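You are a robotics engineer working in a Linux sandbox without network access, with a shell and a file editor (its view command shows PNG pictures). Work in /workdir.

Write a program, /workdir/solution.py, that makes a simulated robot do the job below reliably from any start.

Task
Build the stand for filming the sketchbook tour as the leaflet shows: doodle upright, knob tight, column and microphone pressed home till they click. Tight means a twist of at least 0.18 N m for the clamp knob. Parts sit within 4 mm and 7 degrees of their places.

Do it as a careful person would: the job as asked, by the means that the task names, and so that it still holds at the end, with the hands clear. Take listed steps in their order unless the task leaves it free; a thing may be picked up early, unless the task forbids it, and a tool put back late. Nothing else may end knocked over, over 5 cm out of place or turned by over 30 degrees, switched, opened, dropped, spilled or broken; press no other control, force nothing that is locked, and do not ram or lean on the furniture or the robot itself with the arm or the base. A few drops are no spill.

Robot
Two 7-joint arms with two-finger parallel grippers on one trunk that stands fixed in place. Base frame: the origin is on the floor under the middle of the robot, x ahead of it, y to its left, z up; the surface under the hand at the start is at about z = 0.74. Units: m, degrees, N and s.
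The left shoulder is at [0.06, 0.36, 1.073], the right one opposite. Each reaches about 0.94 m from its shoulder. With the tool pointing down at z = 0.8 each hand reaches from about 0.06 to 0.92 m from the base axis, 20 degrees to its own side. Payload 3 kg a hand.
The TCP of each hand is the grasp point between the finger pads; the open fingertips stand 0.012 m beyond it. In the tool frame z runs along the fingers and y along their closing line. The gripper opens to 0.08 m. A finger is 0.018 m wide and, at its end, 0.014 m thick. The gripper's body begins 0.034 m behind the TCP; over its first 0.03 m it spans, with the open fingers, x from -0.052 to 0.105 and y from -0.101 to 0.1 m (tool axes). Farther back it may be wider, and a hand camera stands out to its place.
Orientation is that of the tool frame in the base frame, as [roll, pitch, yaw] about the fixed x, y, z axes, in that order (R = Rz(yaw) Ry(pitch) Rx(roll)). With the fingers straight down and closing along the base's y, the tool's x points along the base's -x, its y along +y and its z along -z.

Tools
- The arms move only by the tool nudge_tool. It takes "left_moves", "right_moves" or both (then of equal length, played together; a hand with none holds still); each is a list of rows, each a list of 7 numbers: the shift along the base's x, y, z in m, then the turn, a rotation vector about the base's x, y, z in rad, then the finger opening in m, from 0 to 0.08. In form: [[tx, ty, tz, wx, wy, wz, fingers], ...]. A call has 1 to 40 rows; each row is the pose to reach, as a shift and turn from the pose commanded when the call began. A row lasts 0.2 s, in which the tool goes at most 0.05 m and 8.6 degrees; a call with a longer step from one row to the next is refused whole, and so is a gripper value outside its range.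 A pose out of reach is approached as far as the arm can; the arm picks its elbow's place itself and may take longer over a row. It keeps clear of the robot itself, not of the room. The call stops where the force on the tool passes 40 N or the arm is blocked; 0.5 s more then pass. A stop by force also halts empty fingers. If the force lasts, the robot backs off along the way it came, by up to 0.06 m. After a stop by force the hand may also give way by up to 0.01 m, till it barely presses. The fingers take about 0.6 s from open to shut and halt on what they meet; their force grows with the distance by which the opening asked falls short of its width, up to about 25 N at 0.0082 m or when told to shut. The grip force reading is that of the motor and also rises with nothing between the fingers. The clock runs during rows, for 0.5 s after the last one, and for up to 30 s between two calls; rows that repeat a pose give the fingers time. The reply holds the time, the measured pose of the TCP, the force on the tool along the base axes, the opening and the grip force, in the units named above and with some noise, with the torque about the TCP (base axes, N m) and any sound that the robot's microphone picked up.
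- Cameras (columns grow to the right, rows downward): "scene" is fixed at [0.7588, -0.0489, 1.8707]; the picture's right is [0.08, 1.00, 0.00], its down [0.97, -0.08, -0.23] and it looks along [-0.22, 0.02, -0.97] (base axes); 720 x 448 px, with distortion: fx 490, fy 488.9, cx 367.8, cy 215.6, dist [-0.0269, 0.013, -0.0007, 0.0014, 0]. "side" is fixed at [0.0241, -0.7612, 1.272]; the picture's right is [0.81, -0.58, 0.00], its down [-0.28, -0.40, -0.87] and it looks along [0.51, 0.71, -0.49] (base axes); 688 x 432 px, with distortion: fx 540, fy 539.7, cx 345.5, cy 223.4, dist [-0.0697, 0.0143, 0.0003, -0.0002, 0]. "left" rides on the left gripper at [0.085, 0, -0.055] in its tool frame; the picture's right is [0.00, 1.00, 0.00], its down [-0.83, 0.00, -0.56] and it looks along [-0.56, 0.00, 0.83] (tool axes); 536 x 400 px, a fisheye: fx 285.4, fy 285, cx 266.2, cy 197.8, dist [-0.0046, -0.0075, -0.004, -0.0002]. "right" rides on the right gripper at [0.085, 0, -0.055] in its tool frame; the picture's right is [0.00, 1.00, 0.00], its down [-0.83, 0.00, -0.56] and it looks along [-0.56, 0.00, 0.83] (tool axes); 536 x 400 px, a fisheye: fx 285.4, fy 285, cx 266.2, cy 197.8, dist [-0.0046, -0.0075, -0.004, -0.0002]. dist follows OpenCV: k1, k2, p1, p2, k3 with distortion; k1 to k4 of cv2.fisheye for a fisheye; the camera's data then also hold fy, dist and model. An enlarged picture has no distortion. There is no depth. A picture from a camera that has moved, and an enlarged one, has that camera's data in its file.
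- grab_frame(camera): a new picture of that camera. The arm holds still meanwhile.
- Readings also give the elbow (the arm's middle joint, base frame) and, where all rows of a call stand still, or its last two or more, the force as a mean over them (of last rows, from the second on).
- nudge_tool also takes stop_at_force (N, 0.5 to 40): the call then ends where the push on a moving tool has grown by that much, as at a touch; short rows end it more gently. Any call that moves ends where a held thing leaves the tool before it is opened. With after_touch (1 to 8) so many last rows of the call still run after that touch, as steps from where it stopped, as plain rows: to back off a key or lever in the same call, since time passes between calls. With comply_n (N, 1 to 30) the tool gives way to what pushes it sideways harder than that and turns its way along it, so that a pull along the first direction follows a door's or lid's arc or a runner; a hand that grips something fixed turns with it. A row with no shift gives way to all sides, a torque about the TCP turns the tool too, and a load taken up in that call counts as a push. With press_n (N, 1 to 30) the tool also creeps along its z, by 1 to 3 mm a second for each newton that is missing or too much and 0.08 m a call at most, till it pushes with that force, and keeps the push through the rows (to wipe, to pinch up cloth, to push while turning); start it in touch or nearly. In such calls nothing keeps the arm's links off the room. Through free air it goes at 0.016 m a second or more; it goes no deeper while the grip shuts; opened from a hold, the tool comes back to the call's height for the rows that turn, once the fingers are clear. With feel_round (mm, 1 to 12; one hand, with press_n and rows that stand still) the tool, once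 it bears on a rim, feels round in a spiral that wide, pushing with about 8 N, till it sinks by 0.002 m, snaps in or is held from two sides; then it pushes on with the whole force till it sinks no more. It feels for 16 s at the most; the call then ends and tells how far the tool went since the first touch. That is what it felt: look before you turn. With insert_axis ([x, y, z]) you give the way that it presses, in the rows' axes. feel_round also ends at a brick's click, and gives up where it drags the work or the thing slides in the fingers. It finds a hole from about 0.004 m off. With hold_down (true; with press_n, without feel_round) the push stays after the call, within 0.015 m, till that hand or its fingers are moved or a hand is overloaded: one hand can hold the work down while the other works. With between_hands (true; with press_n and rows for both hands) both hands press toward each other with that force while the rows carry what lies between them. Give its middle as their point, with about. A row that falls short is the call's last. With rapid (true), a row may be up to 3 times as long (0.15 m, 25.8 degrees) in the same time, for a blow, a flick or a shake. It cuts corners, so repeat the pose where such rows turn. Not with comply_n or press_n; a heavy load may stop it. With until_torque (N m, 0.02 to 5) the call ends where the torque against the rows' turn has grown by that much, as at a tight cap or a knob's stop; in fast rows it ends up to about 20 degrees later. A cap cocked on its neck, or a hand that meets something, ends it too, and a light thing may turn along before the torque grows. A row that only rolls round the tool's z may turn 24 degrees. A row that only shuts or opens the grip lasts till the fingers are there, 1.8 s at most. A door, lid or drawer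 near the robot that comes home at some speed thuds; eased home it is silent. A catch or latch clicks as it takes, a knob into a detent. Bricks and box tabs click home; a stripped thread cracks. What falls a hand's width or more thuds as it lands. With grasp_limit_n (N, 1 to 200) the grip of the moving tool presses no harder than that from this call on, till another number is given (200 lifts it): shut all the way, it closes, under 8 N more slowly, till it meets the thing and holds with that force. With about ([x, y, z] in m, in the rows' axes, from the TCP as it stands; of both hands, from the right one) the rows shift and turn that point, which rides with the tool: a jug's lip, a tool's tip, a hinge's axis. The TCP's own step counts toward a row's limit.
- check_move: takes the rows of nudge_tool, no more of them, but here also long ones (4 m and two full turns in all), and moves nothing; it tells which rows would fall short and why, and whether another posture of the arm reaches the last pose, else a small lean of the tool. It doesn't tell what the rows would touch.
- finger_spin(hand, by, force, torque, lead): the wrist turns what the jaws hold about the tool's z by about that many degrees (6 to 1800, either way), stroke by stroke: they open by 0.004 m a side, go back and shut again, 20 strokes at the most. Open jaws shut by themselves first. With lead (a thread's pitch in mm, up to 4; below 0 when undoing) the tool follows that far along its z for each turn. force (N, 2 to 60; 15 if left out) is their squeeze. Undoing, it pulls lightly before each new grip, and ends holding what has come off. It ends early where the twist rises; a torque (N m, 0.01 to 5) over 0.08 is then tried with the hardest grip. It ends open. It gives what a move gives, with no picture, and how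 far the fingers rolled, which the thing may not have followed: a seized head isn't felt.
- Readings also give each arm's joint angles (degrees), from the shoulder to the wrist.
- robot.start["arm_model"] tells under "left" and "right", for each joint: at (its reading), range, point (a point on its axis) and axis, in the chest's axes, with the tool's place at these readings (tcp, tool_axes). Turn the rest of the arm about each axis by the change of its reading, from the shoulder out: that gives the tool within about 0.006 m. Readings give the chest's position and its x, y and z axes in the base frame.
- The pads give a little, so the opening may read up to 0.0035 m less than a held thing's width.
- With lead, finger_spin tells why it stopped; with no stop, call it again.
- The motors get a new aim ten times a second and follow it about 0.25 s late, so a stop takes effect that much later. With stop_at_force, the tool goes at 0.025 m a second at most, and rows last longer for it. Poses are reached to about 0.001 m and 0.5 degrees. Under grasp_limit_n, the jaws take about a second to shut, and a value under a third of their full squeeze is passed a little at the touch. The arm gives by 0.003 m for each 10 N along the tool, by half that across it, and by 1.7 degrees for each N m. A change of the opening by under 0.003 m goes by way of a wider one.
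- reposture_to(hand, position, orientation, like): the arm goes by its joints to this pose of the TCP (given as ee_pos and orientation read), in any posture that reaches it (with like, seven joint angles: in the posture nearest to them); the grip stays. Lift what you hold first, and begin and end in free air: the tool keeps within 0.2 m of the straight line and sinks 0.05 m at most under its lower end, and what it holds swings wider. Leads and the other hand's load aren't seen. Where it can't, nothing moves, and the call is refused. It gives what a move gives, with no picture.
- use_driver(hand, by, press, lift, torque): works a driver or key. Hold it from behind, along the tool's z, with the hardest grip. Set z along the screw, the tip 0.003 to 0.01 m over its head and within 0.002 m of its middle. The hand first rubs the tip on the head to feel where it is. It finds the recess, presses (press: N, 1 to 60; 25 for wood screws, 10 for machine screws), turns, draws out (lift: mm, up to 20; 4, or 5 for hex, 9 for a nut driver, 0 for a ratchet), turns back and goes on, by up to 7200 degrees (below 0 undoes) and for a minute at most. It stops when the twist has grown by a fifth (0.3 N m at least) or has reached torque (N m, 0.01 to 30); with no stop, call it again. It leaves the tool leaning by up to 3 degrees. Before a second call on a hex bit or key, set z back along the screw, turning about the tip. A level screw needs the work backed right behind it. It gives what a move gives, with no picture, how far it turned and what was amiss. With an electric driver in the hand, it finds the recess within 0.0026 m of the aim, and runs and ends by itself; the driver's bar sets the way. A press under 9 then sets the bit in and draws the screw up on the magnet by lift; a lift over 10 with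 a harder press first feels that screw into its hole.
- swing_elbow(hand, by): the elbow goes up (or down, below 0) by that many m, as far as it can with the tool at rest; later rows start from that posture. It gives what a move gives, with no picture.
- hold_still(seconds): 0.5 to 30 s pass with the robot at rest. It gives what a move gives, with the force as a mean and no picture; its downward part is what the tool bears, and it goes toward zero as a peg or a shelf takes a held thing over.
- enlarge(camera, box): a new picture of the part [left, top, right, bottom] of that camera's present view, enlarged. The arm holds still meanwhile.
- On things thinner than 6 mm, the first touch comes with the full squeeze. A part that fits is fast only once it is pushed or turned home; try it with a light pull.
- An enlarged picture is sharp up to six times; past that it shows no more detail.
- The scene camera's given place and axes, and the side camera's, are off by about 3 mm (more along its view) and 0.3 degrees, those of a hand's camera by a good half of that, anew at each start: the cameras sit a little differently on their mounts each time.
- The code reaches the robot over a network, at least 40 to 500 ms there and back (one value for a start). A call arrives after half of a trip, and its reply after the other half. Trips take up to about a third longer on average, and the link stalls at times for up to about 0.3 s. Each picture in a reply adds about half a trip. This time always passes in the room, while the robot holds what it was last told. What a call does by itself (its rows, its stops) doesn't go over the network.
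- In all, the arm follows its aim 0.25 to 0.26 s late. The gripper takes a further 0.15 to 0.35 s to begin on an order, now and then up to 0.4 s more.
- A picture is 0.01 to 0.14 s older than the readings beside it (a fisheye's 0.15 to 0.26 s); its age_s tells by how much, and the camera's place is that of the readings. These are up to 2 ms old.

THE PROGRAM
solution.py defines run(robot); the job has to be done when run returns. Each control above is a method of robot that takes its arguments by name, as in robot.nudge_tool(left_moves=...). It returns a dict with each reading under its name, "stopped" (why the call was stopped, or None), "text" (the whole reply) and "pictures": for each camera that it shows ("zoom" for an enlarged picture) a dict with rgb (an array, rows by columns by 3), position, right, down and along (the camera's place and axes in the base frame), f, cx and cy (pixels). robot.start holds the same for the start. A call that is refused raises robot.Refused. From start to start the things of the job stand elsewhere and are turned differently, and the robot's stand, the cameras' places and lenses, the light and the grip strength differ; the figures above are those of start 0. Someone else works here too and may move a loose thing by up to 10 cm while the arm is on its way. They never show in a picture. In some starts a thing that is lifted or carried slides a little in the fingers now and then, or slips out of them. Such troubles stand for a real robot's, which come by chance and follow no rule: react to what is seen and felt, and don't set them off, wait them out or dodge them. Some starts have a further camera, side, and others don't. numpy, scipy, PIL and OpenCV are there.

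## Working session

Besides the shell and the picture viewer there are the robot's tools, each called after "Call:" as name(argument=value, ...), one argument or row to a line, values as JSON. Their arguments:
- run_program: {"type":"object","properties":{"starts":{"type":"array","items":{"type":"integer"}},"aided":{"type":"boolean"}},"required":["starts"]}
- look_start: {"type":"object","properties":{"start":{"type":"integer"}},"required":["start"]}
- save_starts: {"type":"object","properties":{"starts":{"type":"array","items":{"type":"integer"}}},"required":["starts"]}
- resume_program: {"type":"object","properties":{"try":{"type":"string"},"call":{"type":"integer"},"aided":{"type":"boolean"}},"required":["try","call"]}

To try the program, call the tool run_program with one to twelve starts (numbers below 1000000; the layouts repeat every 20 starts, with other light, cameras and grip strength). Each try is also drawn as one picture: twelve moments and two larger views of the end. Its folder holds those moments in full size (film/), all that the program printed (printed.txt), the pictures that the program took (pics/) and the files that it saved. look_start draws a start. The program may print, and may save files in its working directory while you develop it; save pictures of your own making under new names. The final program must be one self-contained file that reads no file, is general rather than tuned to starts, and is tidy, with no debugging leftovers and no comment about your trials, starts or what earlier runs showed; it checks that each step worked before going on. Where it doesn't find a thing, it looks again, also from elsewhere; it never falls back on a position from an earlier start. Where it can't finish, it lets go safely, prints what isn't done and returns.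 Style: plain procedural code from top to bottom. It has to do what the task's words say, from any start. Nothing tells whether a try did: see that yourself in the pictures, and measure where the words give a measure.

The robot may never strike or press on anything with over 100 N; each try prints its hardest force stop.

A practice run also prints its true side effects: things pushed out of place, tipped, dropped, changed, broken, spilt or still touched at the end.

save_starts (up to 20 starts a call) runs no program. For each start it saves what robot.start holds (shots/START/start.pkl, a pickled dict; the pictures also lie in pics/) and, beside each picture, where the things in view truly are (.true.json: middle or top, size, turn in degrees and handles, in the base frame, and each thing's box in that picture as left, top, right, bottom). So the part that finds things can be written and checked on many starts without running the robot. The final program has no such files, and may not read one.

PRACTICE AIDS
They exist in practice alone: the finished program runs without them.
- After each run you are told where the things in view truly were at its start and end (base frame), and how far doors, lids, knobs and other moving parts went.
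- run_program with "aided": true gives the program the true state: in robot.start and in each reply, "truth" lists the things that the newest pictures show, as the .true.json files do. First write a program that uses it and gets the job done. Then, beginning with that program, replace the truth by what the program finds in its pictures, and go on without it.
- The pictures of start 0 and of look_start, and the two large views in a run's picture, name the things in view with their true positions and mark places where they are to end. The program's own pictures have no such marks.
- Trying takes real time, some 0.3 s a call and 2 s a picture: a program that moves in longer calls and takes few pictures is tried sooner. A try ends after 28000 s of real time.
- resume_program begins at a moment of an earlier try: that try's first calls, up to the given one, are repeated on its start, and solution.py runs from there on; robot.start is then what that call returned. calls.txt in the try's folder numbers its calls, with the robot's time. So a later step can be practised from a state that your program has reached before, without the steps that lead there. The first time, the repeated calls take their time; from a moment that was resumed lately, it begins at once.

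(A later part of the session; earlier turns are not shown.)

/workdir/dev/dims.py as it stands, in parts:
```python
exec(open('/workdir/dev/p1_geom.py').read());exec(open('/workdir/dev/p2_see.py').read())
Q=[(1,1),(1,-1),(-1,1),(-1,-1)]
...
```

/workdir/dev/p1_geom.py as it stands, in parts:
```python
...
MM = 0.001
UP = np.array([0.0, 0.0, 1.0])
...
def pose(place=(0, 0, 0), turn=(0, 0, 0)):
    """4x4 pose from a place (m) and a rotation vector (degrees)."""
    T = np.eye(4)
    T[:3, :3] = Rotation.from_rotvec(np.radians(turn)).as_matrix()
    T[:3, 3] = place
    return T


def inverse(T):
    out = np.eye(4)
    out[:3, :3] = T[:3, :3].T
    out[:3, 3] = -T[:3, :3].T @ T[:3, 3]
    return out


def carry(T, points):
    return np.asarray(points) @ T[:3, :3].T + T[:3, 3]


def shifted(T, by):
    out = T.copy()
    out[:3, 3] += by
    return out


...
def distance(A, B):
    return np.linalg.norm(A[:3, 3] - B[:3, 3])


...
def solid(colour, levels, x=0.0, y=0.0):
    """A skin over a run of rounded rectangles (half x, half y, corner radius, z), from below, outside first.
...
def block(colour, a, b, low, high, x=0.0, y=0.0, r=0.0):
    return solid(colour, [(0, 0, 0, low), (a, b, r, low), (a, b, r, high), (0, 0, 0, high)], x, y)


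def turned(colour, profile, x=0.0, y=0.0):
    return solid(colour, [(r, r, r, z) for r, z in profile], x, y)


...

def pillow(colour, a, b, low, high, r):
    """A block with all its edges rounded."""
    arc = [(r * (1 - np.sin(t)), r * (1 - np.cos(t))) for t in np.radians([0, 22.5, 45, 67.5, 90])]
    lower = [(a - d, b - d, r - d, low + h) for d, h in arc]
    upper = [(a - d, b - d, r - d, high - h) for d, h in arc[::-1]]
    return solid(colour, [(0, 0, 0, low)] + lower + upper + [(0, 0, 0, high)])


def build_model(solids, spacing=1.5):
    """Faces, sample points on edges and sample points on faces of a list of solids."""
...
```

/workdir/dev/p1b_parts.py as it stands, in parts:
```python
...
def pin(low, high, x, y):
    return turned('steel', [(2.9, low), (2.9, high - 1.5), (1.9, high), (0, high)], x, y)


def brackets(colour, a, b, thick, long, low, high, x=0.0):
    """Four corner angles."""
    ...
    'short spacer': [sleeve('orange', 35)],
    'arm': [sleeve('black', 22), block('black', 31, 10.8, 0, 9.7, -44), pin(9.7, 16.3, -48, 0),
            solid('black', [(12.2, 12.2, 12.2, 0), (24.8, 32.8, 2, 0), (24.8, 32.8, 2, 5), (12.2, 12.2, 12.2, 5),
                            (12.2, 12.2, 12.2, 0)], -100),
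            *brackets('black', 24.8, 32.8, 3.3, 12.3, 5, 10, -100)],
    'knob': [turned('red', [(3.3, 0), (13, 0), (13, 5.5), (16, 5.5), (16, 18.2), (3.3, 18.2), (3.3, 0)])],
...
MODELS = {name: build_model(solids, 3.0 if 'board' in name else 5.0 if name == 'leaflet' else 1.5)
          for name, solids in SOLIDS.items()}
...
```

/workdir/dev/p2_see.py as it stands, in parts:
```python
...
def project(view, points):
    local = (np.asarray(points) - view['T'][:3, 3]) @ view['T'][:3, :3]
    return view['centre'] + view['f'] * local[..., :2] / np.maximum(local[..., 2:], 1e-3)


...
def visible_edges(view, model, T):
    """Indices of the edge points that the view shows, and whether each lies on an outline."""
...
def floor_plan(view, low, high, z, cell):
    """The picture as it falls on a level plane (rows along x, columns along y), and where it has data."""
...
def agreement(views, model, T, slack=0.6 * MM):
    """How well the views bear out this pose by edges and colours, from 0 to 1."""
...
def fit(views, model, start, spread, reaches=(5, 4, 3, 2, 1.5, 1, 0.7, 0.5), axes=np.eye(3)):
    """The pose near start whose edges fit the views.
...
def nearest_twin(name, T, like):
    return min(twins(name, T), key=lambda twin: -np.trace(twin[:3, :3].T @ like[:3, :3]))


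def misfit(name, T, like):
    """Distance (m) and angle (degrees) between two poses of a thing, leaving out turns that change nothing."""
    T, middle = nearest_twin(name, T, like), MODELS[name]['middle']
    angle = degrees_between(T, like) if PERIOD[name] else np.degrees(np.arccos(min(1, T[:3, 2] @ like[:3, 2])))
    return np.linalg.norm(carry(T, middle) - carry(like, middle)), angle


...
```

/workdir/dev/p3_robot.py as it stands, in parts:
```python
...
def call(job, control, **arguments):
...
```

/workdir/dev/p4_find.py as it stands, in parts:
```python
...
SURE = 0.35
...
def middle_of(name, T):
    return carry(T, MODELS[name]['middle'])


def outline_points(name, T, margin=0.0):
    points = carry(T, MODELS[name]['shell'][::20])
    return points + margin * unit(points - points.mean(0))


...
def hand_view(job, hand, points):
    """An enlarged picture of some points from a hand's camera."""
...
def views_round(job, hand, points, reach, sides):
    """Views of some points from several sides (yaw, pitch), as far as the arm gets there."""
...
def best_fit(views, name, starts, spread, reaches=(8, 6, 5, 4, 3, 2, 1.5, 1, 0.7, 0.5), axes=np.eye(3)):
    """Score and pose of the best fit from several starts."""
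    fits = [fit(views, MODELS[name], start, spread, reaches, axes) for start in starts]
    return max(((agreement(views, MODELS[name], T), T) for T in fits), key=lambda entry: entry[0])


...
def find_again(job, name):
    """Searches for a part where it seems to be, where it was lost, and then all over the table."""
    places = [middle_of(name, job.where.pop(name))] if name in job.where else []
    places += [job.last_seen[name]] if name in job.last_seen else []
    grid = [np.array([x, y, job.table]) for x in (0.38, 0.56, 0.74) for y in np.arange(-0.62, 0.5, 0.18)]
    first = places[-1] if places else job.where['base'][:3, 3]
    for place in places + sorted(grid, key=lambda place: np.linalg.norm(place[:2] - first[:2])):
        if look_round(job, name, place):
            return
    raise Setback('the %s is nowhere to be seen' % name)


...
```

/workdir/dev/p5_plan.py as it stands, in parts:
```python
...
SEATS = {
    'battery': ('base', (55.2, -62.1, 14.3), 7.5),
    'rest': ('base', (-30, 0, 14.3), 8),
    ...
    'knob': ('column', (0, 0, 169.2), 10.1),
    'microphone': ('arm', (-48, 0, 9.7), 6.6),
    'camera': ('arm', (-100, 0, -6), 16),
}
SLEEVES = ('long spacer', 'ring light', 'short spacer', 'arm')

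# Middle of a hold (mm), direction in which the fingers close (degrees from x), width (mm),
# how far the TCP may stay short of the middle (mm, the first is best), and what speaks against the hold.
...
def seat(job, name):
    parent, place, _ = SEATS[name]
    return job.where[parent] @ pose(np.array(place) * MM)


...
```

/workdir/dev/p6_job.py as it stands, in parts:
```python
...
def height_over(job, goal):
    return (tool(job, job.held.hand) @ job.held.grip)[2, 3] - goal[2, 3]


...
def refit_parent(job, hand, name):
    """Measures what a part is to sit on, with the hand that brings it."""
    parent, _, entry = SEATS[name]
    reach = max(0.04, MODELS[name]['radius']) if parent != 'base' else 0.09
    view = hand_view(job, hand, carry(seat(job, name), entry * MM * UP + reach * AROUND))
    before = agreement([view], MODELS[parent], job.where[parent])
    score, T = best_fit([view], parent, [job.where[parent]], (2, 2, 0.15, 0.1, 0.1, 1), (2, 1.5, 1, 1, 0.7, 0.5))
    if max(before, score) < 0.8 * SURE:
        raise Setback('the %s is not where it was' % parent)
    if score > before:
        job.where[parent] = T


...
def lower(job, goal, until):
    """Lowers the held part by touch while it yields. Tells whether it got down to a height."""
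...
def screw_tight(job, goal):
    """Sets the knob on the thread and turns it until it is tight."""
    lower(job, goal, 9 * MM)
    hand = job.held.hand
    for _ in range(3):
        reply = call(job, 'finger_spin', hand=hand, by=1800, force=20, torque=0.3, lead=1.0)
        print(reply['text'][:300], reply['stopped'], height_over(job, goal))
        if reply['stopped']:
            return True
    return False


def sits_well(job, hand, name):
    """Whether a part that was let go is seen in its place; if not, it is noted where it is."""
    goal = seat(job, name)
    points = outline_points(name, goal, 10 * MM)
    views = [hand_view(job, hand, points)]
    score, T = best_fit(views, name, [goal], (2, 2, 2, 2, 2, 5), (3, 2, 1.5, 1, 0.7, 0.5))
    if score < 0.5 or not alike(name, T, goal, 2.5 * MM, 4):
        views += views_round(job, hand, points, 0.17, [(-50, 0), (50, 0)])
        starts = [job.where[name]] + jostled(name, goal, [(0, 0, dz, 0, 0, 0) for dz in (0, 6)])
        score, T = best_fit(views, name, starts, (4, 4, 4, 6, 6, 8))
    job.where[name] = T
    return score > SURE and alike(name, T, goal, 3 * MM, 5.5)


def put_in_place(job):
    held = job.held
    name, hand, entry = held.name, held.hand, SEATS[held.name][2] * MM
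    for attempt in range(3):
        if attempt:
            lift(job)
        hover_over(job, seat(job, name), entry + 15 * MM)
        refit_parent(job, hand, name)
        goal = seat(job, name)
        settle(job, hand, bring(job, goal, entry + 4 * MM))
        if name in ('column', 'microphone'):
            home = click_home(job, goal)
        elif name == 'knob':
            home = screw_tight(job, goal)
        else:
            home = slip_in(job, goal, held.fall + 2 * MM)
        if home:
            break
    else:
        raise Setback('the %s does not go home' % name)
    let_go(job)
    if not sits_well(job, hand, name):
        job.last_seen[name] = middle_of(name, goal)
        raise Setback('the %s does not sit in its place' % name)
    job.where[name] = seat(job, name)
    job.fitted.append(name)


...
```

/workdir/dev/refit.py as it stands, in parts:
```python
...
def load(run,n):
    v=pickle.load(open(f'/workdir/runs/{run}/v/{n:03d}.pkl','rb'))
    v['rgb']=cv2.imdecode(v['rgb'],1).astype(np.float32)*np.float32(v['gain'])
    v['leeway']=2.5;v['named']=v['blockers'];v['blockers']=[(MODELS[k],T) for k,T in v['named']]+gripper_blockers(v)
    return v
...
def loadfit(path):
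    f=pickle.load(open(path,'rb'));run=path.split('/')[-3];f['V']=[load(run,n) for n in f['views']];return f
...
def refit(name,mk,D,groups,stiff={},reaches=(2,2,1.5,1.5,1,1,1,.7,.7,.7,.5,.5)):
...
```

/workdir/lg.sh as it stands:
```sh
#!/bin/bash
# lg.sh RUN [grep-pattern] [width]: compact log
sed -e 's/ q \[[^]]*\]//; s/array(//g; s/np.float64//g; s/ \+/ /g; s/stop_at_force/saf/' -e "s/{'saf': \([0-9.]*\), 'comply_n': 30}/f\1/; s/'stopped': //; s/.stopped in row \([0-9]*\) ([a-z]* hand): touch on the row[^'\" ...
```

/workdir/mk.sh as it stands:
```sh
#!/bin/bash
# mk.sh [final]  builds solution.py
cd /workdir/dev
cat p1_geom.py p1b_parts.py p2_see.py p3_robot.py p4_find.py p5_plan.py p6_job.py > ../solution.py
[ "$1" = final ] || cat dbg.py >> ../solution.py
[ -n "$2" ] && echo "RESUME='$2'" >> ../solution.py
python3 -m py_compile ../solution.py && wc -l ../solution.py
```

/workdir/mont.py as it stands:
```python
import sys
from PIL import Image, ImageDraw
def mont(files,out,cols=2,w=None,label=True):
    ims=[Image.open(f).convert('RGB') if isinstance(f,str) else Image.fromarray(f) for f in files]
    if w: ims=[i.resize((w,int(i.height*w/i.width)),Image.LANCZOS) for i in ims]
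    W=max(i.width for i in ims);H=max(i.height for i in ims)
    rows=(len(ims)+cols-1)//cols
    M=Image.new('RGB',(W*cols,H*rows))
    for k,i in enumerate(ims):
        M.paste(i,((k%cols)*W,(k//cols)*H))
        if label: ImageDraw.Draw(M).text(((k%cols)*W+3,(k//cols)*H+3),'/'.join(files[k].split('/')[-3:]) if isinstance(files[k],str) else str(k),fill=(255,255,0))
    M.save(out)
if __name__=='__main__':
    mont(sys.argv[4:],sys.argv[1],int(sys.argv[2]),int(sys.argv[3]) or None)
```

View /tmp/m.png

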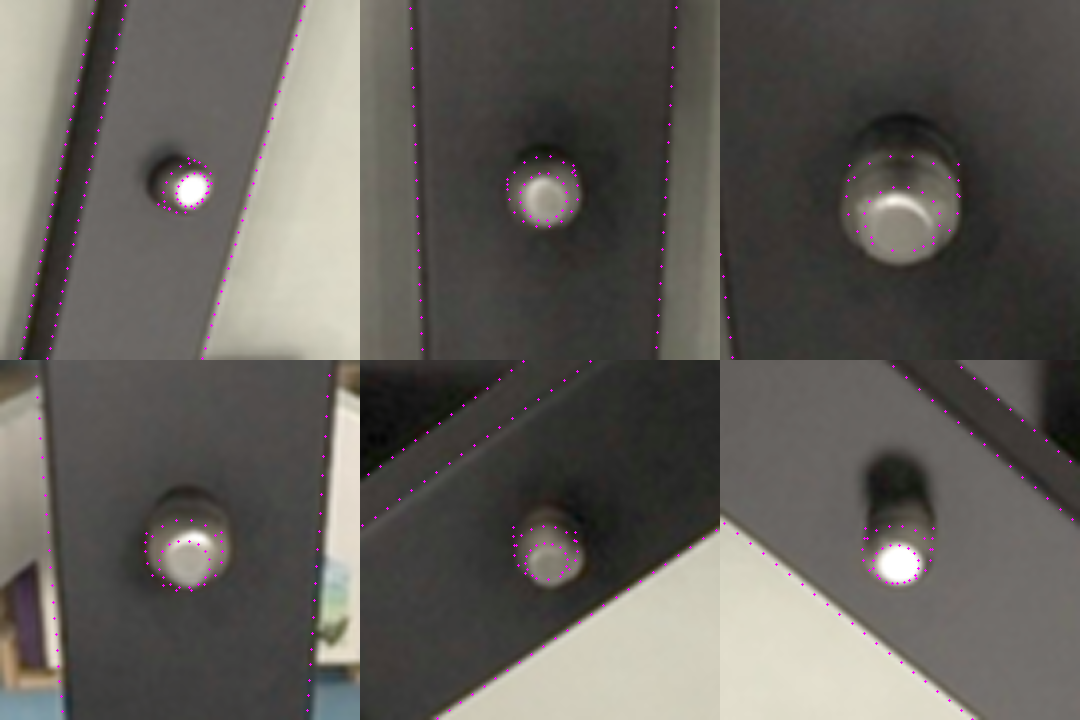

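```bash
cd /workdir && python3 - <<'EOF'
import re
def sub(f,a,b,n=1):
    s=open(f).read(); assert s.count(a)>=1,(f,a); open(f,'w').write(s.replace(a,b) if n==0 else s.replace(a,b,n))
sub('dev/p1b_parts.py',"block('black', 31, 10.8, 0, 9.7, -44), pin(9.7, 16.3, -48, 0),","block('black', 31, 10.8, 0, 10, -44), pin(10, 16.8, -48, 0),")
sub('dev/p1b_parts.py',"""            solid('black', [(12.2, 12.2, 12.2, 0), (24.8, 32.8, 2, 0), (24.8, 32.8, 2, 5), (12.2, 12.2, 12.2, 5),
                            (12.2, 12.2, 12.2, 0)], -100),
            *brackets('black', 24.8, 32.8, 3.3, 12.3, 5, 10, -100)],""","""            solid('black', [(12.4, 12.4, 12.4, 0), (25, 33.1, 2, 0), (25, 33.1, 2, 4.4), (12.4, 12.4, 12.4, 4.4),
                            (12.4, 12.4, 12.4, 0)], -100.3),
            *brackets('black', 24.6, 32.6, 2.4, 12.3, 4.4, 10, -100.3)],""")
sub('dev/p5_plan.py',"'battery': ('base', (55.2, -62.1, 14.3), 7.5),","'battery': ('base', (55.2, -62.1, 16.3), 5.5),")
sub('dev/p5_plan.py',"(-48, 0, 9.7), 6.6)","(-48, 0, 10), 6.8)")
sub('dev/p5_plan.py',"(-100, 0, -6), 16)","(-100.3, 0, -6), 16)")
sub('dev/p4_find.py',"""    places = [middle_of(name, job.where.pop(name))] if name in job.where else []
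""","""    places = [middle_of(name, job.where[name])] if name in job.where else []
""")
s=open('dev/p6_job.py').read()
a=s.index('def sits_well');b=s.index('def put_in_place')
s=s[:a]+'''def in_place(name, T, goal):
    """Whether a pose is that of a seated part; the ring light and the arm sag on the column until they are clamped."""
    apart = distance(nearest_twin(name, T, goal), goal)
    return apart < 3.5 * MM and misfit(name, T, goal)[1] < (11 if name in SAGGING else 5.5)


def sits_well(job, hand, name):
    """Whether a part that was let go is seen in its place. It is noted where it is."""
    goal = seat(job, name)
    points = outline_points(name, goal, 10 * MM)
    starts = [goal @ pose((0, 0, 0.2 * MM * sag), (0, -sag, 0)) for sag in ((0, 2.5, 5, 8) if name in SAGGING else (0,))]
    views = [hand_view(job, hand, points)]
    score, T = best_fit(views, name, starts, (2, 2, 2, 2, 2, 5), (3, 2, 1.5, 1, 0.7, 0.5))
    if score < 0.5 or not in_place(name, T, goal):
        views += views_round(job, hand, points, 0.17, [(-50, 0), (50, 0)])
        score, T = best_fit(views, name, starts + [job.where[name], shifted(goal, 6 * MM * UP)], (4, 4, 4, 6, 6, 8))
    job.where[name] = T
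    return score > SURE and in_place(name, T, goal)


'''+s[b:]
s=s.replace("""    job.where[name] = seat(job, name)
    job.fitted.append(name)""","""    if name not in SAGGING:
        job.where[name] = seat(job, name)
    job.fitted.append(name)""")
s=s.replace("""    score, T = best_fit([view], parent, [job.where[parent]], (2, 2, 0.15, 0.1, 0.1, 1), (2, 1.5, 1, 1, 0.7, 0.5))
""","""    score, T = best_fit([view], parent, [job.where[parent]], (2, 2, 0.15, 0.1, 0.1, 1), (2, 1.5, 1, 1, 0.7, 0.5))
""")
s=s.replace("""    lower(job, goal, 9 * MM)
    hand = job.held.hand
    for _ in range(3):
        reply = call(job, 'finger_spin', hand=hand, by=1800, force=20, torque=0.3, lead=1.0)
        print(reply['text'][:300], reply['stopped'], height_over(job, goal))
        if reply['stopped']:
            return True
    return False
""","""    lower(job, goal, 9 * MM)
    hand = job.held.hand
    for _ in range(3):
        reply = call(job, 'finger_spin', hand=hand, by=720, force=20, torque=0.3, lead=1.0)
        print(reply['text'][:700], reply['stopped'], height_over(job, goal))
        hand_view(job, hand, outline_points('knob', goal, 20 * MM))
        if reply['stopped']:
            break
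    list(views_round(job, hand, outline_points('arm', seat(job, 'arm'), 10 * MM), 0.17, [(-50, 0), (50, 0)]))
    raise KeyError
""")
open('dev/p6_job.py','w').write(s)
sub('dev/p5_plan.py',"SLEEVES = ('long spacer', 'ring light', 'short spacer', 'arm')\n","SLEEVES = ('long spacer', 'ring light', 'short spacer', 'arm')\nSAGGING = ('ring light', 'arm')\n")
EOF
ls runs/010_start1/*.pkl; sed -n 288,296p runs/010_start1/calls.txt | cut -c1-150; ./mk.sh dev /workdir/runs/010_start1/state_292_arm.pkl
```

```text
runs/010_start1/state_041_battery.pkl
runs/010_start1/state_054_heldbattery.pkl
runs/010_start1/state_125_heldbattery.pkl
runs/010_start1/state_137_rest.pkl
runs/010_start1/state_149_heldrest.pkl
runs/010_start1/state_158_book.pkl
runs/010_start1/state_171_heldbook.pkl
runs/010_start1/state_182_column.pkl
runs/010_start1/state_201_heldcolumn.pkl
runs/010_start1/state_217_longspacer.pkl
runs/010_start1/state_231_heldlongspacer.pkl
runs/010_start1/state_241_ringlight.pkl
runs/010_start1/state_254_heldringlight.pkl
runs/010_start1/state_270_shortspacer.pkl
runs/010_start1/state_282_heldshortspacer.pkl
runs/010_start1/state_292_arm.pkl
runs/010_start1/state_305_heldarm.pkl
288 487.3 s nudge_tool
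289 491.5 s nudge_tool
290 493.5 s nudge_tool
291 496.4 s nudge_tool
292 496.4 s enlarge
293 497.3 s check_move
294 502.9 s nudge_tool
295 505.0 s nudge_tool
296 505.0 s enlarge
1873 ../solution.py
```

Call:
resume_program(
  try="010_start1",
  call=292,
  aided=true,
)

```text
start 1: the program ran to its end; ended at 747 s after 57 calls; force stops 0; side effects: none; picture: runs/011_start1/film.png
truly, at the start (base frame, m): long spacer middle [0.675, -0.445, 0.77], turned -154.0 degrees; ring light middle [0.473, 0.23, 0.757], turned -94.0 degrees; short spacer middle [0.667, -0.53, 0.758], turned 96.0 degrees; camera arm middle [0.676, -0.294, 0.751], turned 5.0 degrees; small camera middle [0.372, -0.179, 0.758], turned 120.0 degrees; battery pack middle [0.368, -0.063, 0.75], turned 46.0 degrees; book rest middle [0.478, -0.365, 0.756], turned -90.0 degrees; open doodle book middle [0.383, -0.475, 0.758], turned -90.0 degrees; square column middle [0.616, 0.17, 0.763], turned -110.0 degrees; clamp knob middle [0.527, -0.5, 0.755], turned 132.0 degrees; microphone middle [0.439, -0.227, 0.761], turned 22.0 degrees; stand parts board middle [0.483, -0.405, 0.747], turned -90.0 degrees; filming stand base middle [0.56, -0.1, 0.762], turned -90.0 degrees; stand parts board middle [0.505, 0.17, 0.749], turned -94.0 degrees; yellow t-shirt middle [0.711, -0.678, 0.777], its own corners (two of the hem, then the upper outer ends) [[0.63, -0.634, 0.742], [0.798, -0.609, 0.752], [0.776, -0.664, 0.741], [0.676, -0.679, 0.741]], the middle of its top edge [0.798, -0.739, 0.746], 19% lying open; filming stand leaflet middle [0.843, -0.074, 0.873], turned -89.0 degrees
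truly, at the end (base frame, m): long spacer middle [0.627, -0.104, 0.818], turned 177.0 degrees; ring light middle [0.559, -0.101, 0.859], turned -93.0 degrees; short spacer middle [0.627, -0.104, 0.888], turned -93.0 degrees; camera arm middle [0.572, -0.101, 0.916], turned -93.0 degrees; small camera middle [0.372, -0.179, 0.758], turned 120.0 degrees; battery pack middle [0.612, -0.165, 0.766], turned -91.0 degrees; book rest middle [0.528, -0.101, 0.766], turned -91.0 degrees; open doodle book middle [0.527, -0.101, 0.776], turned -91.0 degrees; square column middle [0.627, -0.104, 0.847], turned -93.0 degrees; clamp knob middle [0.627, -0.104, 0.936], turned 123.0 degrees; microphone middle [0.439, -0.227, 0.761], turned 22.0 degrees; filming stand base middle [0.557, -0.102, 0.762], turned -91.0 degrees; filming stand leaflet middle [0.843, -0.074, 0.873], turned -89.0 degrees; stand parts board middle [0.505, 0.17, 0.749], turned -94.0 degrees; stand parts board middle [0.483, -0.405, 0.747], turned -90.0 degrees
50.9, -9.2, 70.8, -12.4]
left_elbow: [-0.0749, 0.2867, 1.3607]
right_ee_pos: [0.6268, -0.104, 0.9498]
right_orientation: [-179.3, 1.2, -123.4]
right_wrist_force: [0.2, 0.1, -0.4]
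right_mean force: [-0.06, 0.1, 0.32]
right_ft_torque: [-0.01, -0.01, -0.02]
right_opening: 0.0452
right_finger_force: 0.3
right_joint angles: [12.4, 20.2, 12.7, 111.0, -5.7, 48.1, -28.5]
right_elbow: [0.2378, -0.3039, 1.3433]
chest positi None 0.005509280344493828
time: 685.6
left_ee_pos: [0.2683, 0.6183, 1.1034]
left_orientation: [-179.9, -0.2, -149.8]
left_wrist_force: [-0.5, -0.4, -0.4]
left_mean force: [0.08, -0.02, 0.05]
left_ft_torque: [0.02, 0.01, 0.02]
left_opening: 0.0226
left_finger_force: 0.1
left_joint angles: [-35.8, -42.0, -13.1, 150.9, -9.2, 70.8, -12.4]
left_elbow: [-0.0741, 0.2859, 1.363]
right_ee_pos: [0.6271, -0.1044, 0.9487]
right_orientation: [-179.3, 1.3, -123.6]
right_wrist_force: [0.5, -0.3, 0.6]
right_mean force: [-0.12, 0.17, -0.15]
right_ft_torque: [0.0, 0.0, 0.05]
right_opening: 0.0452
right_finger_force: 0.1
right_joint angles: [11.0, 20.3, 14.1, 111.1, -6.4, 47.8, -28.0]
right_elbow: [0.2362, -0.3047, 1.3433]
chest positi None 0.004412702350928832
time: 740.9
left_ee_pos: [0.2683, 0.6183, 1.1034]
left_orientation: [-179.9, -0.2, -149.8]
left_wrist_force: [-0.4, -0.2, 0.1]
left_mean force: [0.08, -0.08, -0.03]
left_ft_torque: [-0.02, -0.04, -0.02]
left_opening: 0.0226
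left_finger_force: 0.0
left_joint angles: [-35.8, -42.0, -13.2, 150.9, -9.2, 70.8, -12.4]
left_elbow: [-0.0741, 0.2859, 1.363]
right_ee_pos: [0.627, -0.1044, 0.9458]
right_orientation: [-179.0, 1.8, -124.3]
right_wrist_force: [0.6, 0.6, 0.4]
right_mean force: [-0.11, -0.08, 0.11]
right_ft_torque: [-0.03, 0.03, -0.02]
right_opening: 0.0452
right_finger_force: 0.0
right_joint angles: [10.6, 20.4, 14.5, 111.7, -6.7, 46.6, -27.0]
right_elbow: [0.2397, -0.3047, 1.3428]
chest p None 0.0015316751298581899
 1771, in run
    fit_part(job, name)
    ~~~~~~~~^^^^^^^^^^^
  File "solution.py", line 1836, in fit_part
    return _fit_part(job, name)
  File "solution.py", line 1753, in fit_part
    move_part(job, plan_fitting(job, name))
    ~~~~~~~~~^^^^^^^^^^^^^^^^^^^^^^^^^^^^^^
  File "solution.py", line 1726, in move_part
    put_in_place(job)
    ~~~~~~~~~~~~^^^^^
  File "solution.py", line 1839, in put_in_place
    return _put_in_place(job)
  File "solution.py", line 1707, in put_in_place
    home = screw_tight(job, goal)
  File "solution.py", line 1671, in screw_tight
    raise KeyError
KeyError
```

```bash
cd /workdir && ./lg.sh 011_start1 . 330 | grep -vE 'refresh_neigh|^sight' | awk '/===== knob/{c=1} c' | head -60; ls runs/011_start1/v | tail -12; cat runs/011_start1/calls.txt | tail -3
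```

```text
===== knob at call 315 cpu 5
plan knob ('right', 'stand', 'cost 1.2', 'tcp', [0. , 0. , 17.5]), 'pick', [67., 0., 1.]), 'place', [57., 0., 0.]), 'fall', (0.0))
 #317 t548.9 r 22 [454. -472.5 873.1 67. 0.6 0.5] F [0.4, 0.1, -1.1] o 0.0797 
fit recognise knob v [318] x4 score 0.54 moved [0.51 2.9 3.8] [-1.15 0.53 -3.66] err [1.5 -0.9 0.9]
fit recognise knob v [318] x8 score 0.55 moved [0.33 3.02 -2.63] [-15.17 2.31 -2.97] err [1.4 -0.8 0.5]
plan knob ('right', 'stand', 'cost 1.3', 'tcp', [0. , 0. , 17.5]), 'pick', [63., -1., 4.]), 'place', [57., 0., 0.]), 'fall', (0.0))
 #320 t551.2 r 5 [534.8 -498.1 835.5 63.3 -0.7 4.4] F [-0.7, -0.6, 0.8] o 0.045 
fit recognise knob v [318, 321] x4 score 0.53 moved [-1.04 -0.33 1.82] [0.16 -1.81 0.46] err [0.4 -1.1 2.3]
fit recognise knob v [318, 321] x8 score 0.55 moved [-1.51 -0.18 -3.99] [-12.15 -1.9 -6.06] err [0.4 -0.9 2.5]
plan knob ('right', 'stand', 'cost 0.4', 'tcp', [0. , 0. , 14.7]), 'pick', [56., 2., 2.]), 'place', [57., 0., 0.]), 'fall', (0.0))
 #322 t553.1 r 3 [534.7 -498.2 835.5 63.3 -0.7 4.4] F [-0.5, -0.7, 0.0] o 0.045 
 #323 t555.1 r 7 f6 [529.6 -503.1 813.2 56.1 1.4 2.2] F [-0.1, -0.9, -0.4] o 0.045 
 #324 t556.0 r 2 f6 [529.5 -501.3 813.4 56.2 1.4 2.2] F [0.1, -0.3, 0.3] o 0.045 
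 #325 t557.0 r 2 f6 [529.6 -503. 812.3 56.7 1.8 2.] F [-0.9, -0.3, -0.2] o 0.045 
 #326 t560.3 r 14 f6 [527.1 -501. 763.4 56.6 1.3 2.2] F [-0.3, 0.4, -0.2] o 0.045 
fit pick_up knob v [327] x1 score 0.64 moved [-0.15 0.61 -0.47] [-0.26 -0.04 -0.07] err [0.2 -0.3 2.]
 #328 t562.2 r 3 [527.1 -501. 763.5 56.6 1.3 2.2] F [-0.4, -0.3, 0.7] o 0.0301 
 #329 t565.4 r 13 f12 [527.4 -500.7 808.3 56.6 1.3 2.2] F [-0.1, 0.5, 0.7] o 0.03 
 #331 t571.1 r 25 [628.4 -104.4 967.1 57.2 0. 0.] F [0.0, -0.4, -0.5] o 0.03 
fit check_grip knob v [332] x1 score 0.59 moved [-1.68 0.03 1.51] [0.01 0.48 -0.] err [0.3 1. 1.]
fit check_grip knob v [332] x12 score 0.64 moved [-4.08 0. 3.11] [0.01 -1.02 -0.] err [1.6 3. -0.6]
fit refit_parent column v [333] x1 score 0.53 moved [-1.38 0.56 0.] [-0. -0.01 -0.01] err [0.5 0.4 1.6]
 #334 t573.4 r 4 f6 [626.3 -105.6 958. 57.7 0.4 -0.3] F [0.4, -0.1, -0.2] o 0.03 
 #335 t574.4 r 2 f6 [626.8 -104.5 958.6 57.2 0.7 0.2] F [0.1, -0.1, 0.1] o 0.03 
 #336 t575.3 r 2 f6 [626.8 -105.9 958.9 57.7 0.3 -0.5] F [0.1, -0.6, -0.3] o 0.03 
 over [0.3 -0.8 14.6] [-0.2 -0.3 0.2]
 #337 t577.2 r 10 f7 [626.5 -104.7 951.5 57.7 0.3 -0.4] F [-1.1, 0.7, 1.0] o 0.0289 {T7, 'stopped in row 7 (right hand)': "touch on the row's line, as far along as the tool got"}
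 over [-0. 0.4 7.2] [-0.1 -0.2 0.2]
 #338 t630.1 finge r 0 {'by': 720, 'force': 20, 'torque': 0.3, 'lead': 1.0} [626.8 -104. 949.8 56.6 0.6 -1.2] F [0.2, 0.1, -0.4] o 0.0452 {'fingers rolled': 720.0, 'strokes': 6}
 over [0.5 1.2 5.5] [0.2 -1. -0.9]
 #340 t685.6 finge r 0 {'by': 720, 'force': 20, 'torque': 0.3, 'lead': 1.0} [627.1 -104.4 948.7 56.4 0.7 -1.3] F [0.5, -0.3, 0.6] o 0.0452 {'fingers rolled': 720.0, 'strokes': 6}
 over [0.8 0.8 4.4] [0.3 -1.1 -1.1]
 #342 t740.9 finge r 0 {'by': 720, 'force': 20, 'torque': 0.3, 'lead': 1.0} [627. -104.4 945.8 55.7 0.9 -1.8] F [0.6, 0.6, 0.4] o 0.0452 {'fingers rolled': 720.0, 'strokes': 6}
 over [0.9 0.9 1.5] [0.6 -1.6 -1.8]
 #345 t742.6 r 5 [561.3 -108.4 1001.1 50. 0.3 0.2] F [-0.2, 0.2, -0.3] o 0.0798 
 #348 t746.7 r 17 [569.1 -91.6 1000.2 -49.9 -0.1 0.2] F [0.3, -0.8, -0.2] o 0.0798 
Traceback (most recent call last):
 File "solution.py", line 1869, in run
 try: _run(robot)
 ~~~~^^^^^^^
 File "solution.py", line 1771, in run
 fit_part(job, name)
 ~~~~~~~~^^^^^^^^^^^
 File "solution.py", line 1836, in fit_part
 return _fit_part(job, name)
 File "solution.py", line 1753, in fit_part
 move_part(job, plan_fitting(job, name))
 ~~~~~~~~~^^^^^^^^^^^^^^^^^^^^^^^^^^^^^^
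 File "solution.py", line 1726, in move_part
 put_in_place(job)
 ~~~~~~~~~~~~^^^^^
 File "solution.py", line 1839, in put_in_place
 return _put_in_place(job)
 File "solution.py", line 1707, in put_in_place
 home = screw_tight(job, goal)
 File "solution.py", line 1671, in screw_tight
 raise KeyError
KeyError
cpu 8
327_pick_up_knob.jpg
332.pkl
332_check_grip_knob.fit
332_check_grip_knob.jpg
333.pkl
333_refit_parent_column.fit
333_refit_parent_column.jpg
339.pkl
341.pkl
343.pkl
346.pkl
349.pkl
347 742.7 s check_move
348 746.7 s nudge_tool
349 746.7 s enlarge
```

View /workdir/runs/011_start1/film.png

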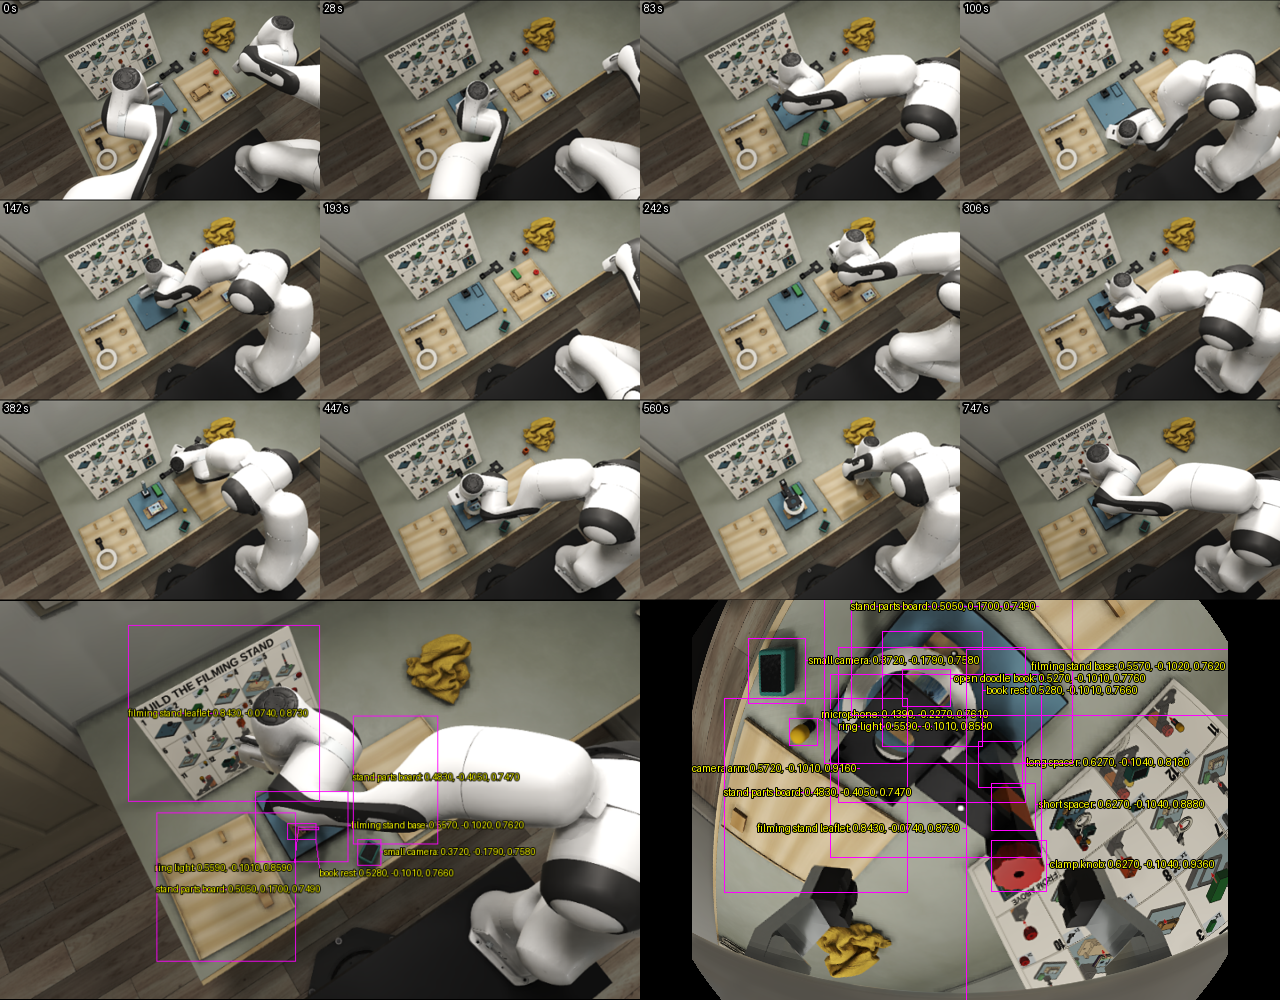

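```bash
cd /workdir && cat > solution.py <<'EOF'
def run(robot):
    for k in range(4):
        r = robot.finger_spin(hand='right', by=360, force=20, torque=0.3, lead=1.0)
        print({k: v for k, v in r.items() if not k.startswith(('left', 'chest', 'right_j', 'right_el')) and k not in ('text', 'pictures', 'truth')})
        print(r['text'][r['text'].index('chest axes'):][80:600])
        if r['stopped']:
            break
    r = robot.finger_spin(hand='right', by=60, force=20, torque=0.3, lead=1.0)
    print({k: v for k, v in r.items() if not k.startswith(('left', 'chest', 'right_j', 'right_el')) and k not in ('text', 'pictures', 'truth')})
    robot.nudge_tool(right_moves=[[0,0,0.01*k,0,0,0,0.06] for k in range(1,8)])
EOF
python3 mont.py /tmp/m.png 3 520 runs/011_start1/v/{318_recognise_knob,321_recognise_knob,327_pick_up_knob,332_check_grip_knob,333_refit_parent_column,315_sits_well_arm}.jpg
```

```text
(no output)
```

Call:
resume_program(
  try="011_start1",
  call=343,
  aided=true,
)

```text
start 1: the program ran to its end; ended at 773 s after 3 calls; force stops 0; side effects: none; picture: runs/012_start1/film.png
truly, at the start (base frame, m): long spacer middle [0.675, -0.445, 0.77], turned -154.0 degrees; ring light middle [0.473, 0.23, 0.757], turned -94.0 degrees; short spacer middle [0.667, -0.53, 0.758], turned 96.0 degrees; camera arm middle [0.676, -0.294, 0.751], turned 5.0 degrees; small camera middle [0.372, -0.179, 0.758], turned 120.0 degrees; battery pack middle [0.368, -0.063, 0.75], turned 46.0 degrees; book rest middle [0.478, -0.365, 0.756], turned -90.0 degrees; open doodle book middle [0.383, -0.475, 0.758], turned -90.0 degrees; square column middle [0.616, 0.17, 0.763], turned -110.0 degrees; clamp knob middle [0.527,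 -0.5, 0.755], turned 132.0 degrees; microphone middle [0.439, -0.227, 0.761], turned 22.0 degrees; stand parts board middle [0.483, -0.405, 0.747], turned -90.0 degrees; filming stand base middle [0.56, -0.1, 0.762], turned -90.0 degrees; stand parts board middle [0.505, 0.17, 0.749], turned -94.0 degrees; yellow t-shirt middle [0.711, -0.678, 0.777], its own corners (two of the hem, then the upper outer ends) [[0.63, -0.634, 0.742], [0.798, -0.609, 0.752], [0.776, -0.664, 0.741], [0.676, -0.679, 0.741]], the middle of its top edge [0.798, -0.739, 0.746], 19% lying open; filming stand leaflet middle [0.843, -0.074, 0.873], turned -89.0 degrees
truly, at the end (base frame, m): long spacer middle [0.627, -0.104, 0.818], turned 177.0 degrees; ring light middle [0.559, -0.101, 0.859], turned -93.0 degrees; short spacer middle [0.627, -0.104, 0.887], turned -93.0 degrees; camera arm middle [0.572, -0.101, 0.916], turned -93.0 degrees; small camera middle [0.372, -0.179, 0.758], turned 120.0 degrees; battery pack middle [0.612, -0.165, 0.766], turned -91.0 degrees; book rest middle [0.528, -0.101, 0.766], turned -91.0 degrees; open doodle book middle [0.527, -0.101, 0.776], turned -91.0 degrees; square column middle [0.627, -0.104, 0.847], turned -93.0 degrees; clamp knob middle [0.627, -0.104, 0.936], turned 72.0 degrees; microphone middle [0.439, -0.227, 0.761], turned 22.0 degrees; filming stand base middle [0.557, -0.102, 0.762], turned -91.0 degrees; filming stand leaflet middle [0.843, -0.074, 0.873], turned -89.0 degrees; stand parts board middle [0.505, 0.17, 0.749], turned -94.0 degrees; stand parts board middle [0.483, -0.405, 0.747], turned -90.0 degrees
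{'stopped': 'the twist at the wrist rose to the torque asked for', 'time': 757.8, 'right_ee_pos': [0.6266, -0.1042, 0.946], 'right_orientation': [-179.0, 1.8, -125.9], 'right_wrist_force': [-0.4, -0.4, 0.9], 'right_mean force': [-0.21, -0.06, 0.0], 'right_ft_torque': [-0.01, 0.0, 0.01], 'right_opening': 0.0454, 'right_finger_force': 0.1, 'fingers rolled': 51.0, 'strokes': 2}
51.0
strokes: 2
stopped: the twist at the wrist rose to the torque asked for
{'stopped': 'the twist at the wrist rose to the torque asked for', 'time': 771.4, 'right_ee_pos': [0.6267, -0.1041, 0.9461], 'right_orientation': [-179.3, 1.8, -129.8], 'right_wrist_force': [0.2, -0.2, -0.3], 'right_mean force': [-0.23, 0.08, -0.06], 'right_ft_torque': [-0.01, -0.02, 0.02], 'right_opening': 0.0454, 'right_finger_force': 0.0, 'fingers rolled': 2.0, 'strokes': 2}
```

View /tmp/m.png

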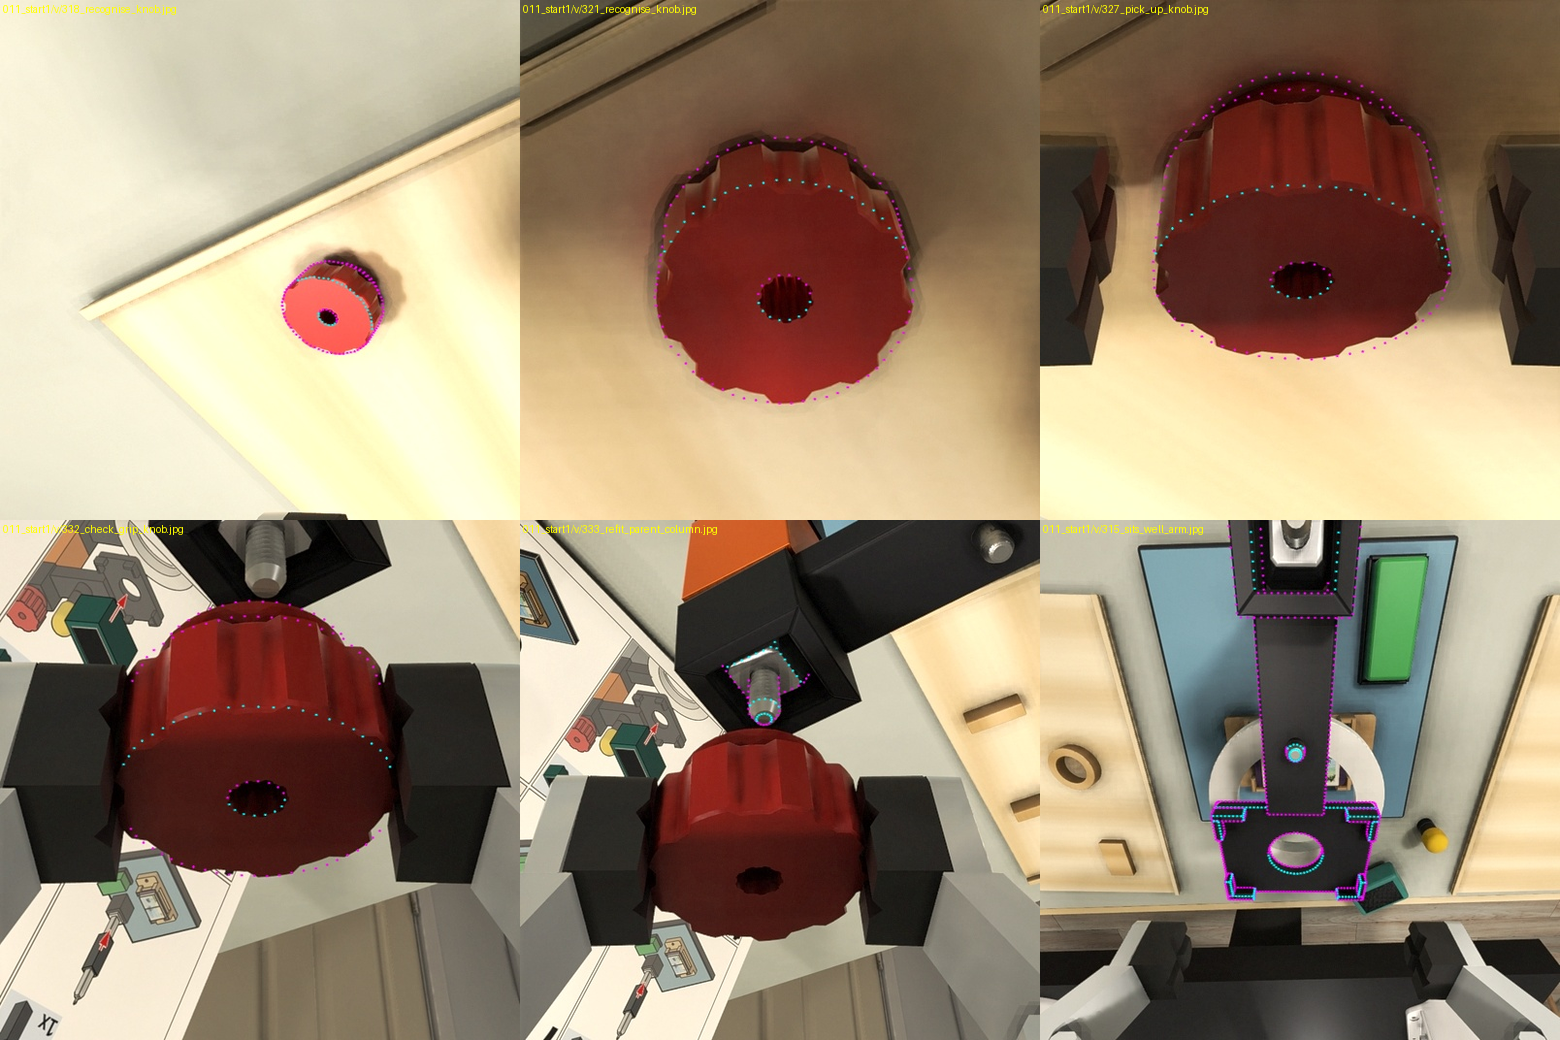

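```bash
cd /workdir && cat > /tmp/rk.py <<'EOF'
exec(open('/workdir/dev/refit.py').read())
R='/workdir/runs/011_start1/v/'
f=loadfit(R+'321_recognise_knob.fit');T=f['T'].copy();T[:3,:3]=np.eye(3);T[:3,3]=[.5272,-.501,.747]
V=f['V']+[load('011_start1',327)]
ims=[]
for v in V:
    rgb,_,g=floor_plan(v,T[:2,3]-.02,T[:2,3]+.02,T[2,3]+.0182,0.08*MM)
    im=np.ascontiguousarray((255*np.clip(rgb/255,0,1)**0.6).astype(np.uint8))[:500,:500].copy()
    for r in (14,15,16): cv2.circle(im,(250,250),int(r/.08),(0,255,255),1)
    ims.append(im[...,::-1])
cv2.imwrite('/tmp/m.png',np.hstack(ims))
EOF
OMP_NUM_THREADS=1 python3 /tmp/rk.py
```

```text
(no output)
```

View /tmp/m.png

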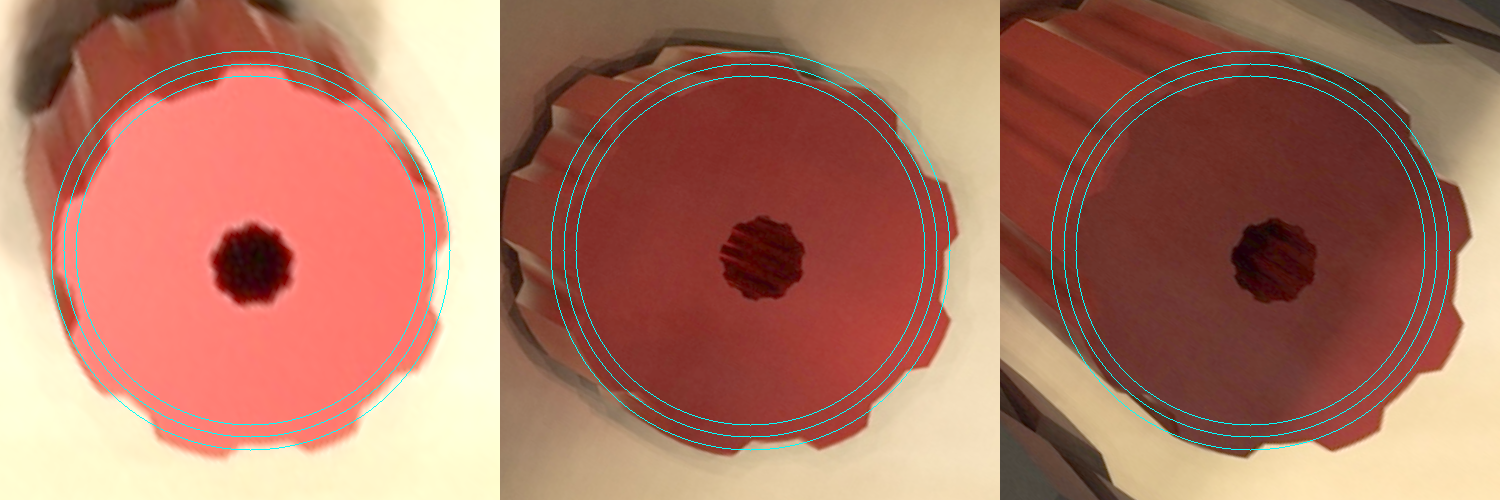

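```bash
cd /workdir && python3 - <<'EOF'
s=open('dev/p1_geom.py').read()
s=s.replace('''def pillow(''','''def fluted(colour, profile, flute, lobe):
    """A round thing with ten lobes; flute is the share of the radius between them, lobe their half width (degrees)."""
    angles = np.radians(np.arange(0, 360, 36)[:, None] + [-lobe - 5, -lobe, lobe, lobe + 5]).ravel()
    outline = np.column_stack([np.cos(angles), np.sin(angles), 0 * angles]) * np.tile([flute, 1, 1, flute], 10)[:, None]
    return colour, np.array([r * outline + z * UP for r, z in profile]) * MM


def pillow(''')
open('dev/p1_geom.py','w').write(s)
EOF
cat > /tmp/rk.py <<'EOF'
exec(open('/workdir/dev/refit.py').read())
R='/workdir/runs/011_start1/v/'
def mk(d):
    return [turned('red', [(0, 0), (d.br, 0), (d.br, d.bh)]), fluted('red', [(d.hole, d.bh), (d.r, d.bh), (d.r, d.h), (d.hole, d.h), (d.hole, d.bh)], d.fl/16, d.lobe)]
D=dict(br=13,bh=5.5,r=16,h=18.2,hole=3.3,fl=14.6,lobe=6.5)
m=build_model(mk(SimpleNamespace(**D)))
f=loadfit(R+'321_recognise_knob.fit');T=f['T'].copy();T[:3,:3]=np.eye(3);T[:3,3]=[.5272,-.501,.748]
def best(V,T,sp):
    V=[dict(v,blockers=[b for b in v['blockers'] if b[0] is not MODELS['knob']]) for v in V]
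    r=[fit(V,m,T@pose(turn=(0,0,a)),sp,(3,2,2,1.5,1,.7,.5)) for a in range(0,36,6)]
    s=[agreement(V,m,x) for x in r];print(np.array(s));return V,r[np.argmax(s)],(3,3,3,1,1,9)
G=[best(f['V']+[load('011_start1',327)],T,(3,3,3,1,1,20))]
f2=loadfit(R+'332_check_grip_knob.fit')
T2=f2['V'][0]['tool']@inverse(G[0][0][2]['tool'])@G[0][1]
G.append(best(f2['V'],T2,(.5,.5,.5,.5,.5,20))[:2]+((.3,.3,.3,.5,.5,9),))
G.append(best([load('011_start1',n) for n in (343,346,349)],pose((.6275,-.1035,.928)),(3,3,3,1,1,20)))
m,G=refit('knob',mk,D,G)
ims=[]
for e in G:
  for v in e[0]:
    p=project(v,carry(e[1],m['middle']));r=int(v['f']*0.024/np.linalg.norm(v['T'][:3,3]-e[1][:3,3]))
    im=np.ascontiguousarray((255*np.clip(v['rgb']/255,0,1)**0.6).astype(np.uint8))
    c=cv2.resize(cv2.getRectSubPix(im,(2*r,2*r),tuple(map(float,p))),(380,380),interpolation=cv2.INTER_CUBIC)
    idx,out=visible_edges(v,m,e[1])
    for q in project(v,carry(e[1],m['points'][idx])): cv2.circle(c,tuple(((q-p+r)*190/r-.5).round().astype(int)),1,(0,255,255),-1)
    ims.append(c[...,::-1])
ims.append(ims[0]*0)
cv2.imwrite('/tmp/m.png',np.vstack([np.hstack(ims[:4]),np.hstack(ims[4:8])]))
EOF
OMP_NUM_THREADS=1 python3 /tmp/rk.py
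```

```text
[0.43 0.42 0.37 0.39 0.41 0.42]
[0.45 0.43 0.37 0.34 0.39 0.45]
[0.36 0.36 0.37 0.38 0.39 0.38]
knob rms 0.231 {'br': 12.26, 'bh': 5.86, 'r': 16.19, 'h': 17.86, 'hole': 3.24, 'fl': 14.92, 'lobe': 6.11}
  moved [ 0.16 -0.18  0.08] [-0.18  0.24 -1.32] z 748.6 score [0.43 0.55 0.48]
  moved [-0.02  0.03  0.03] [-0.03  0.03 -1.19] z 952.2 score [0.55]
  moved [-0.03 -0.2   0.27] [ 0.03  0.33 -0.94] z 928.4 score [0.5  0.4  0.52]
```

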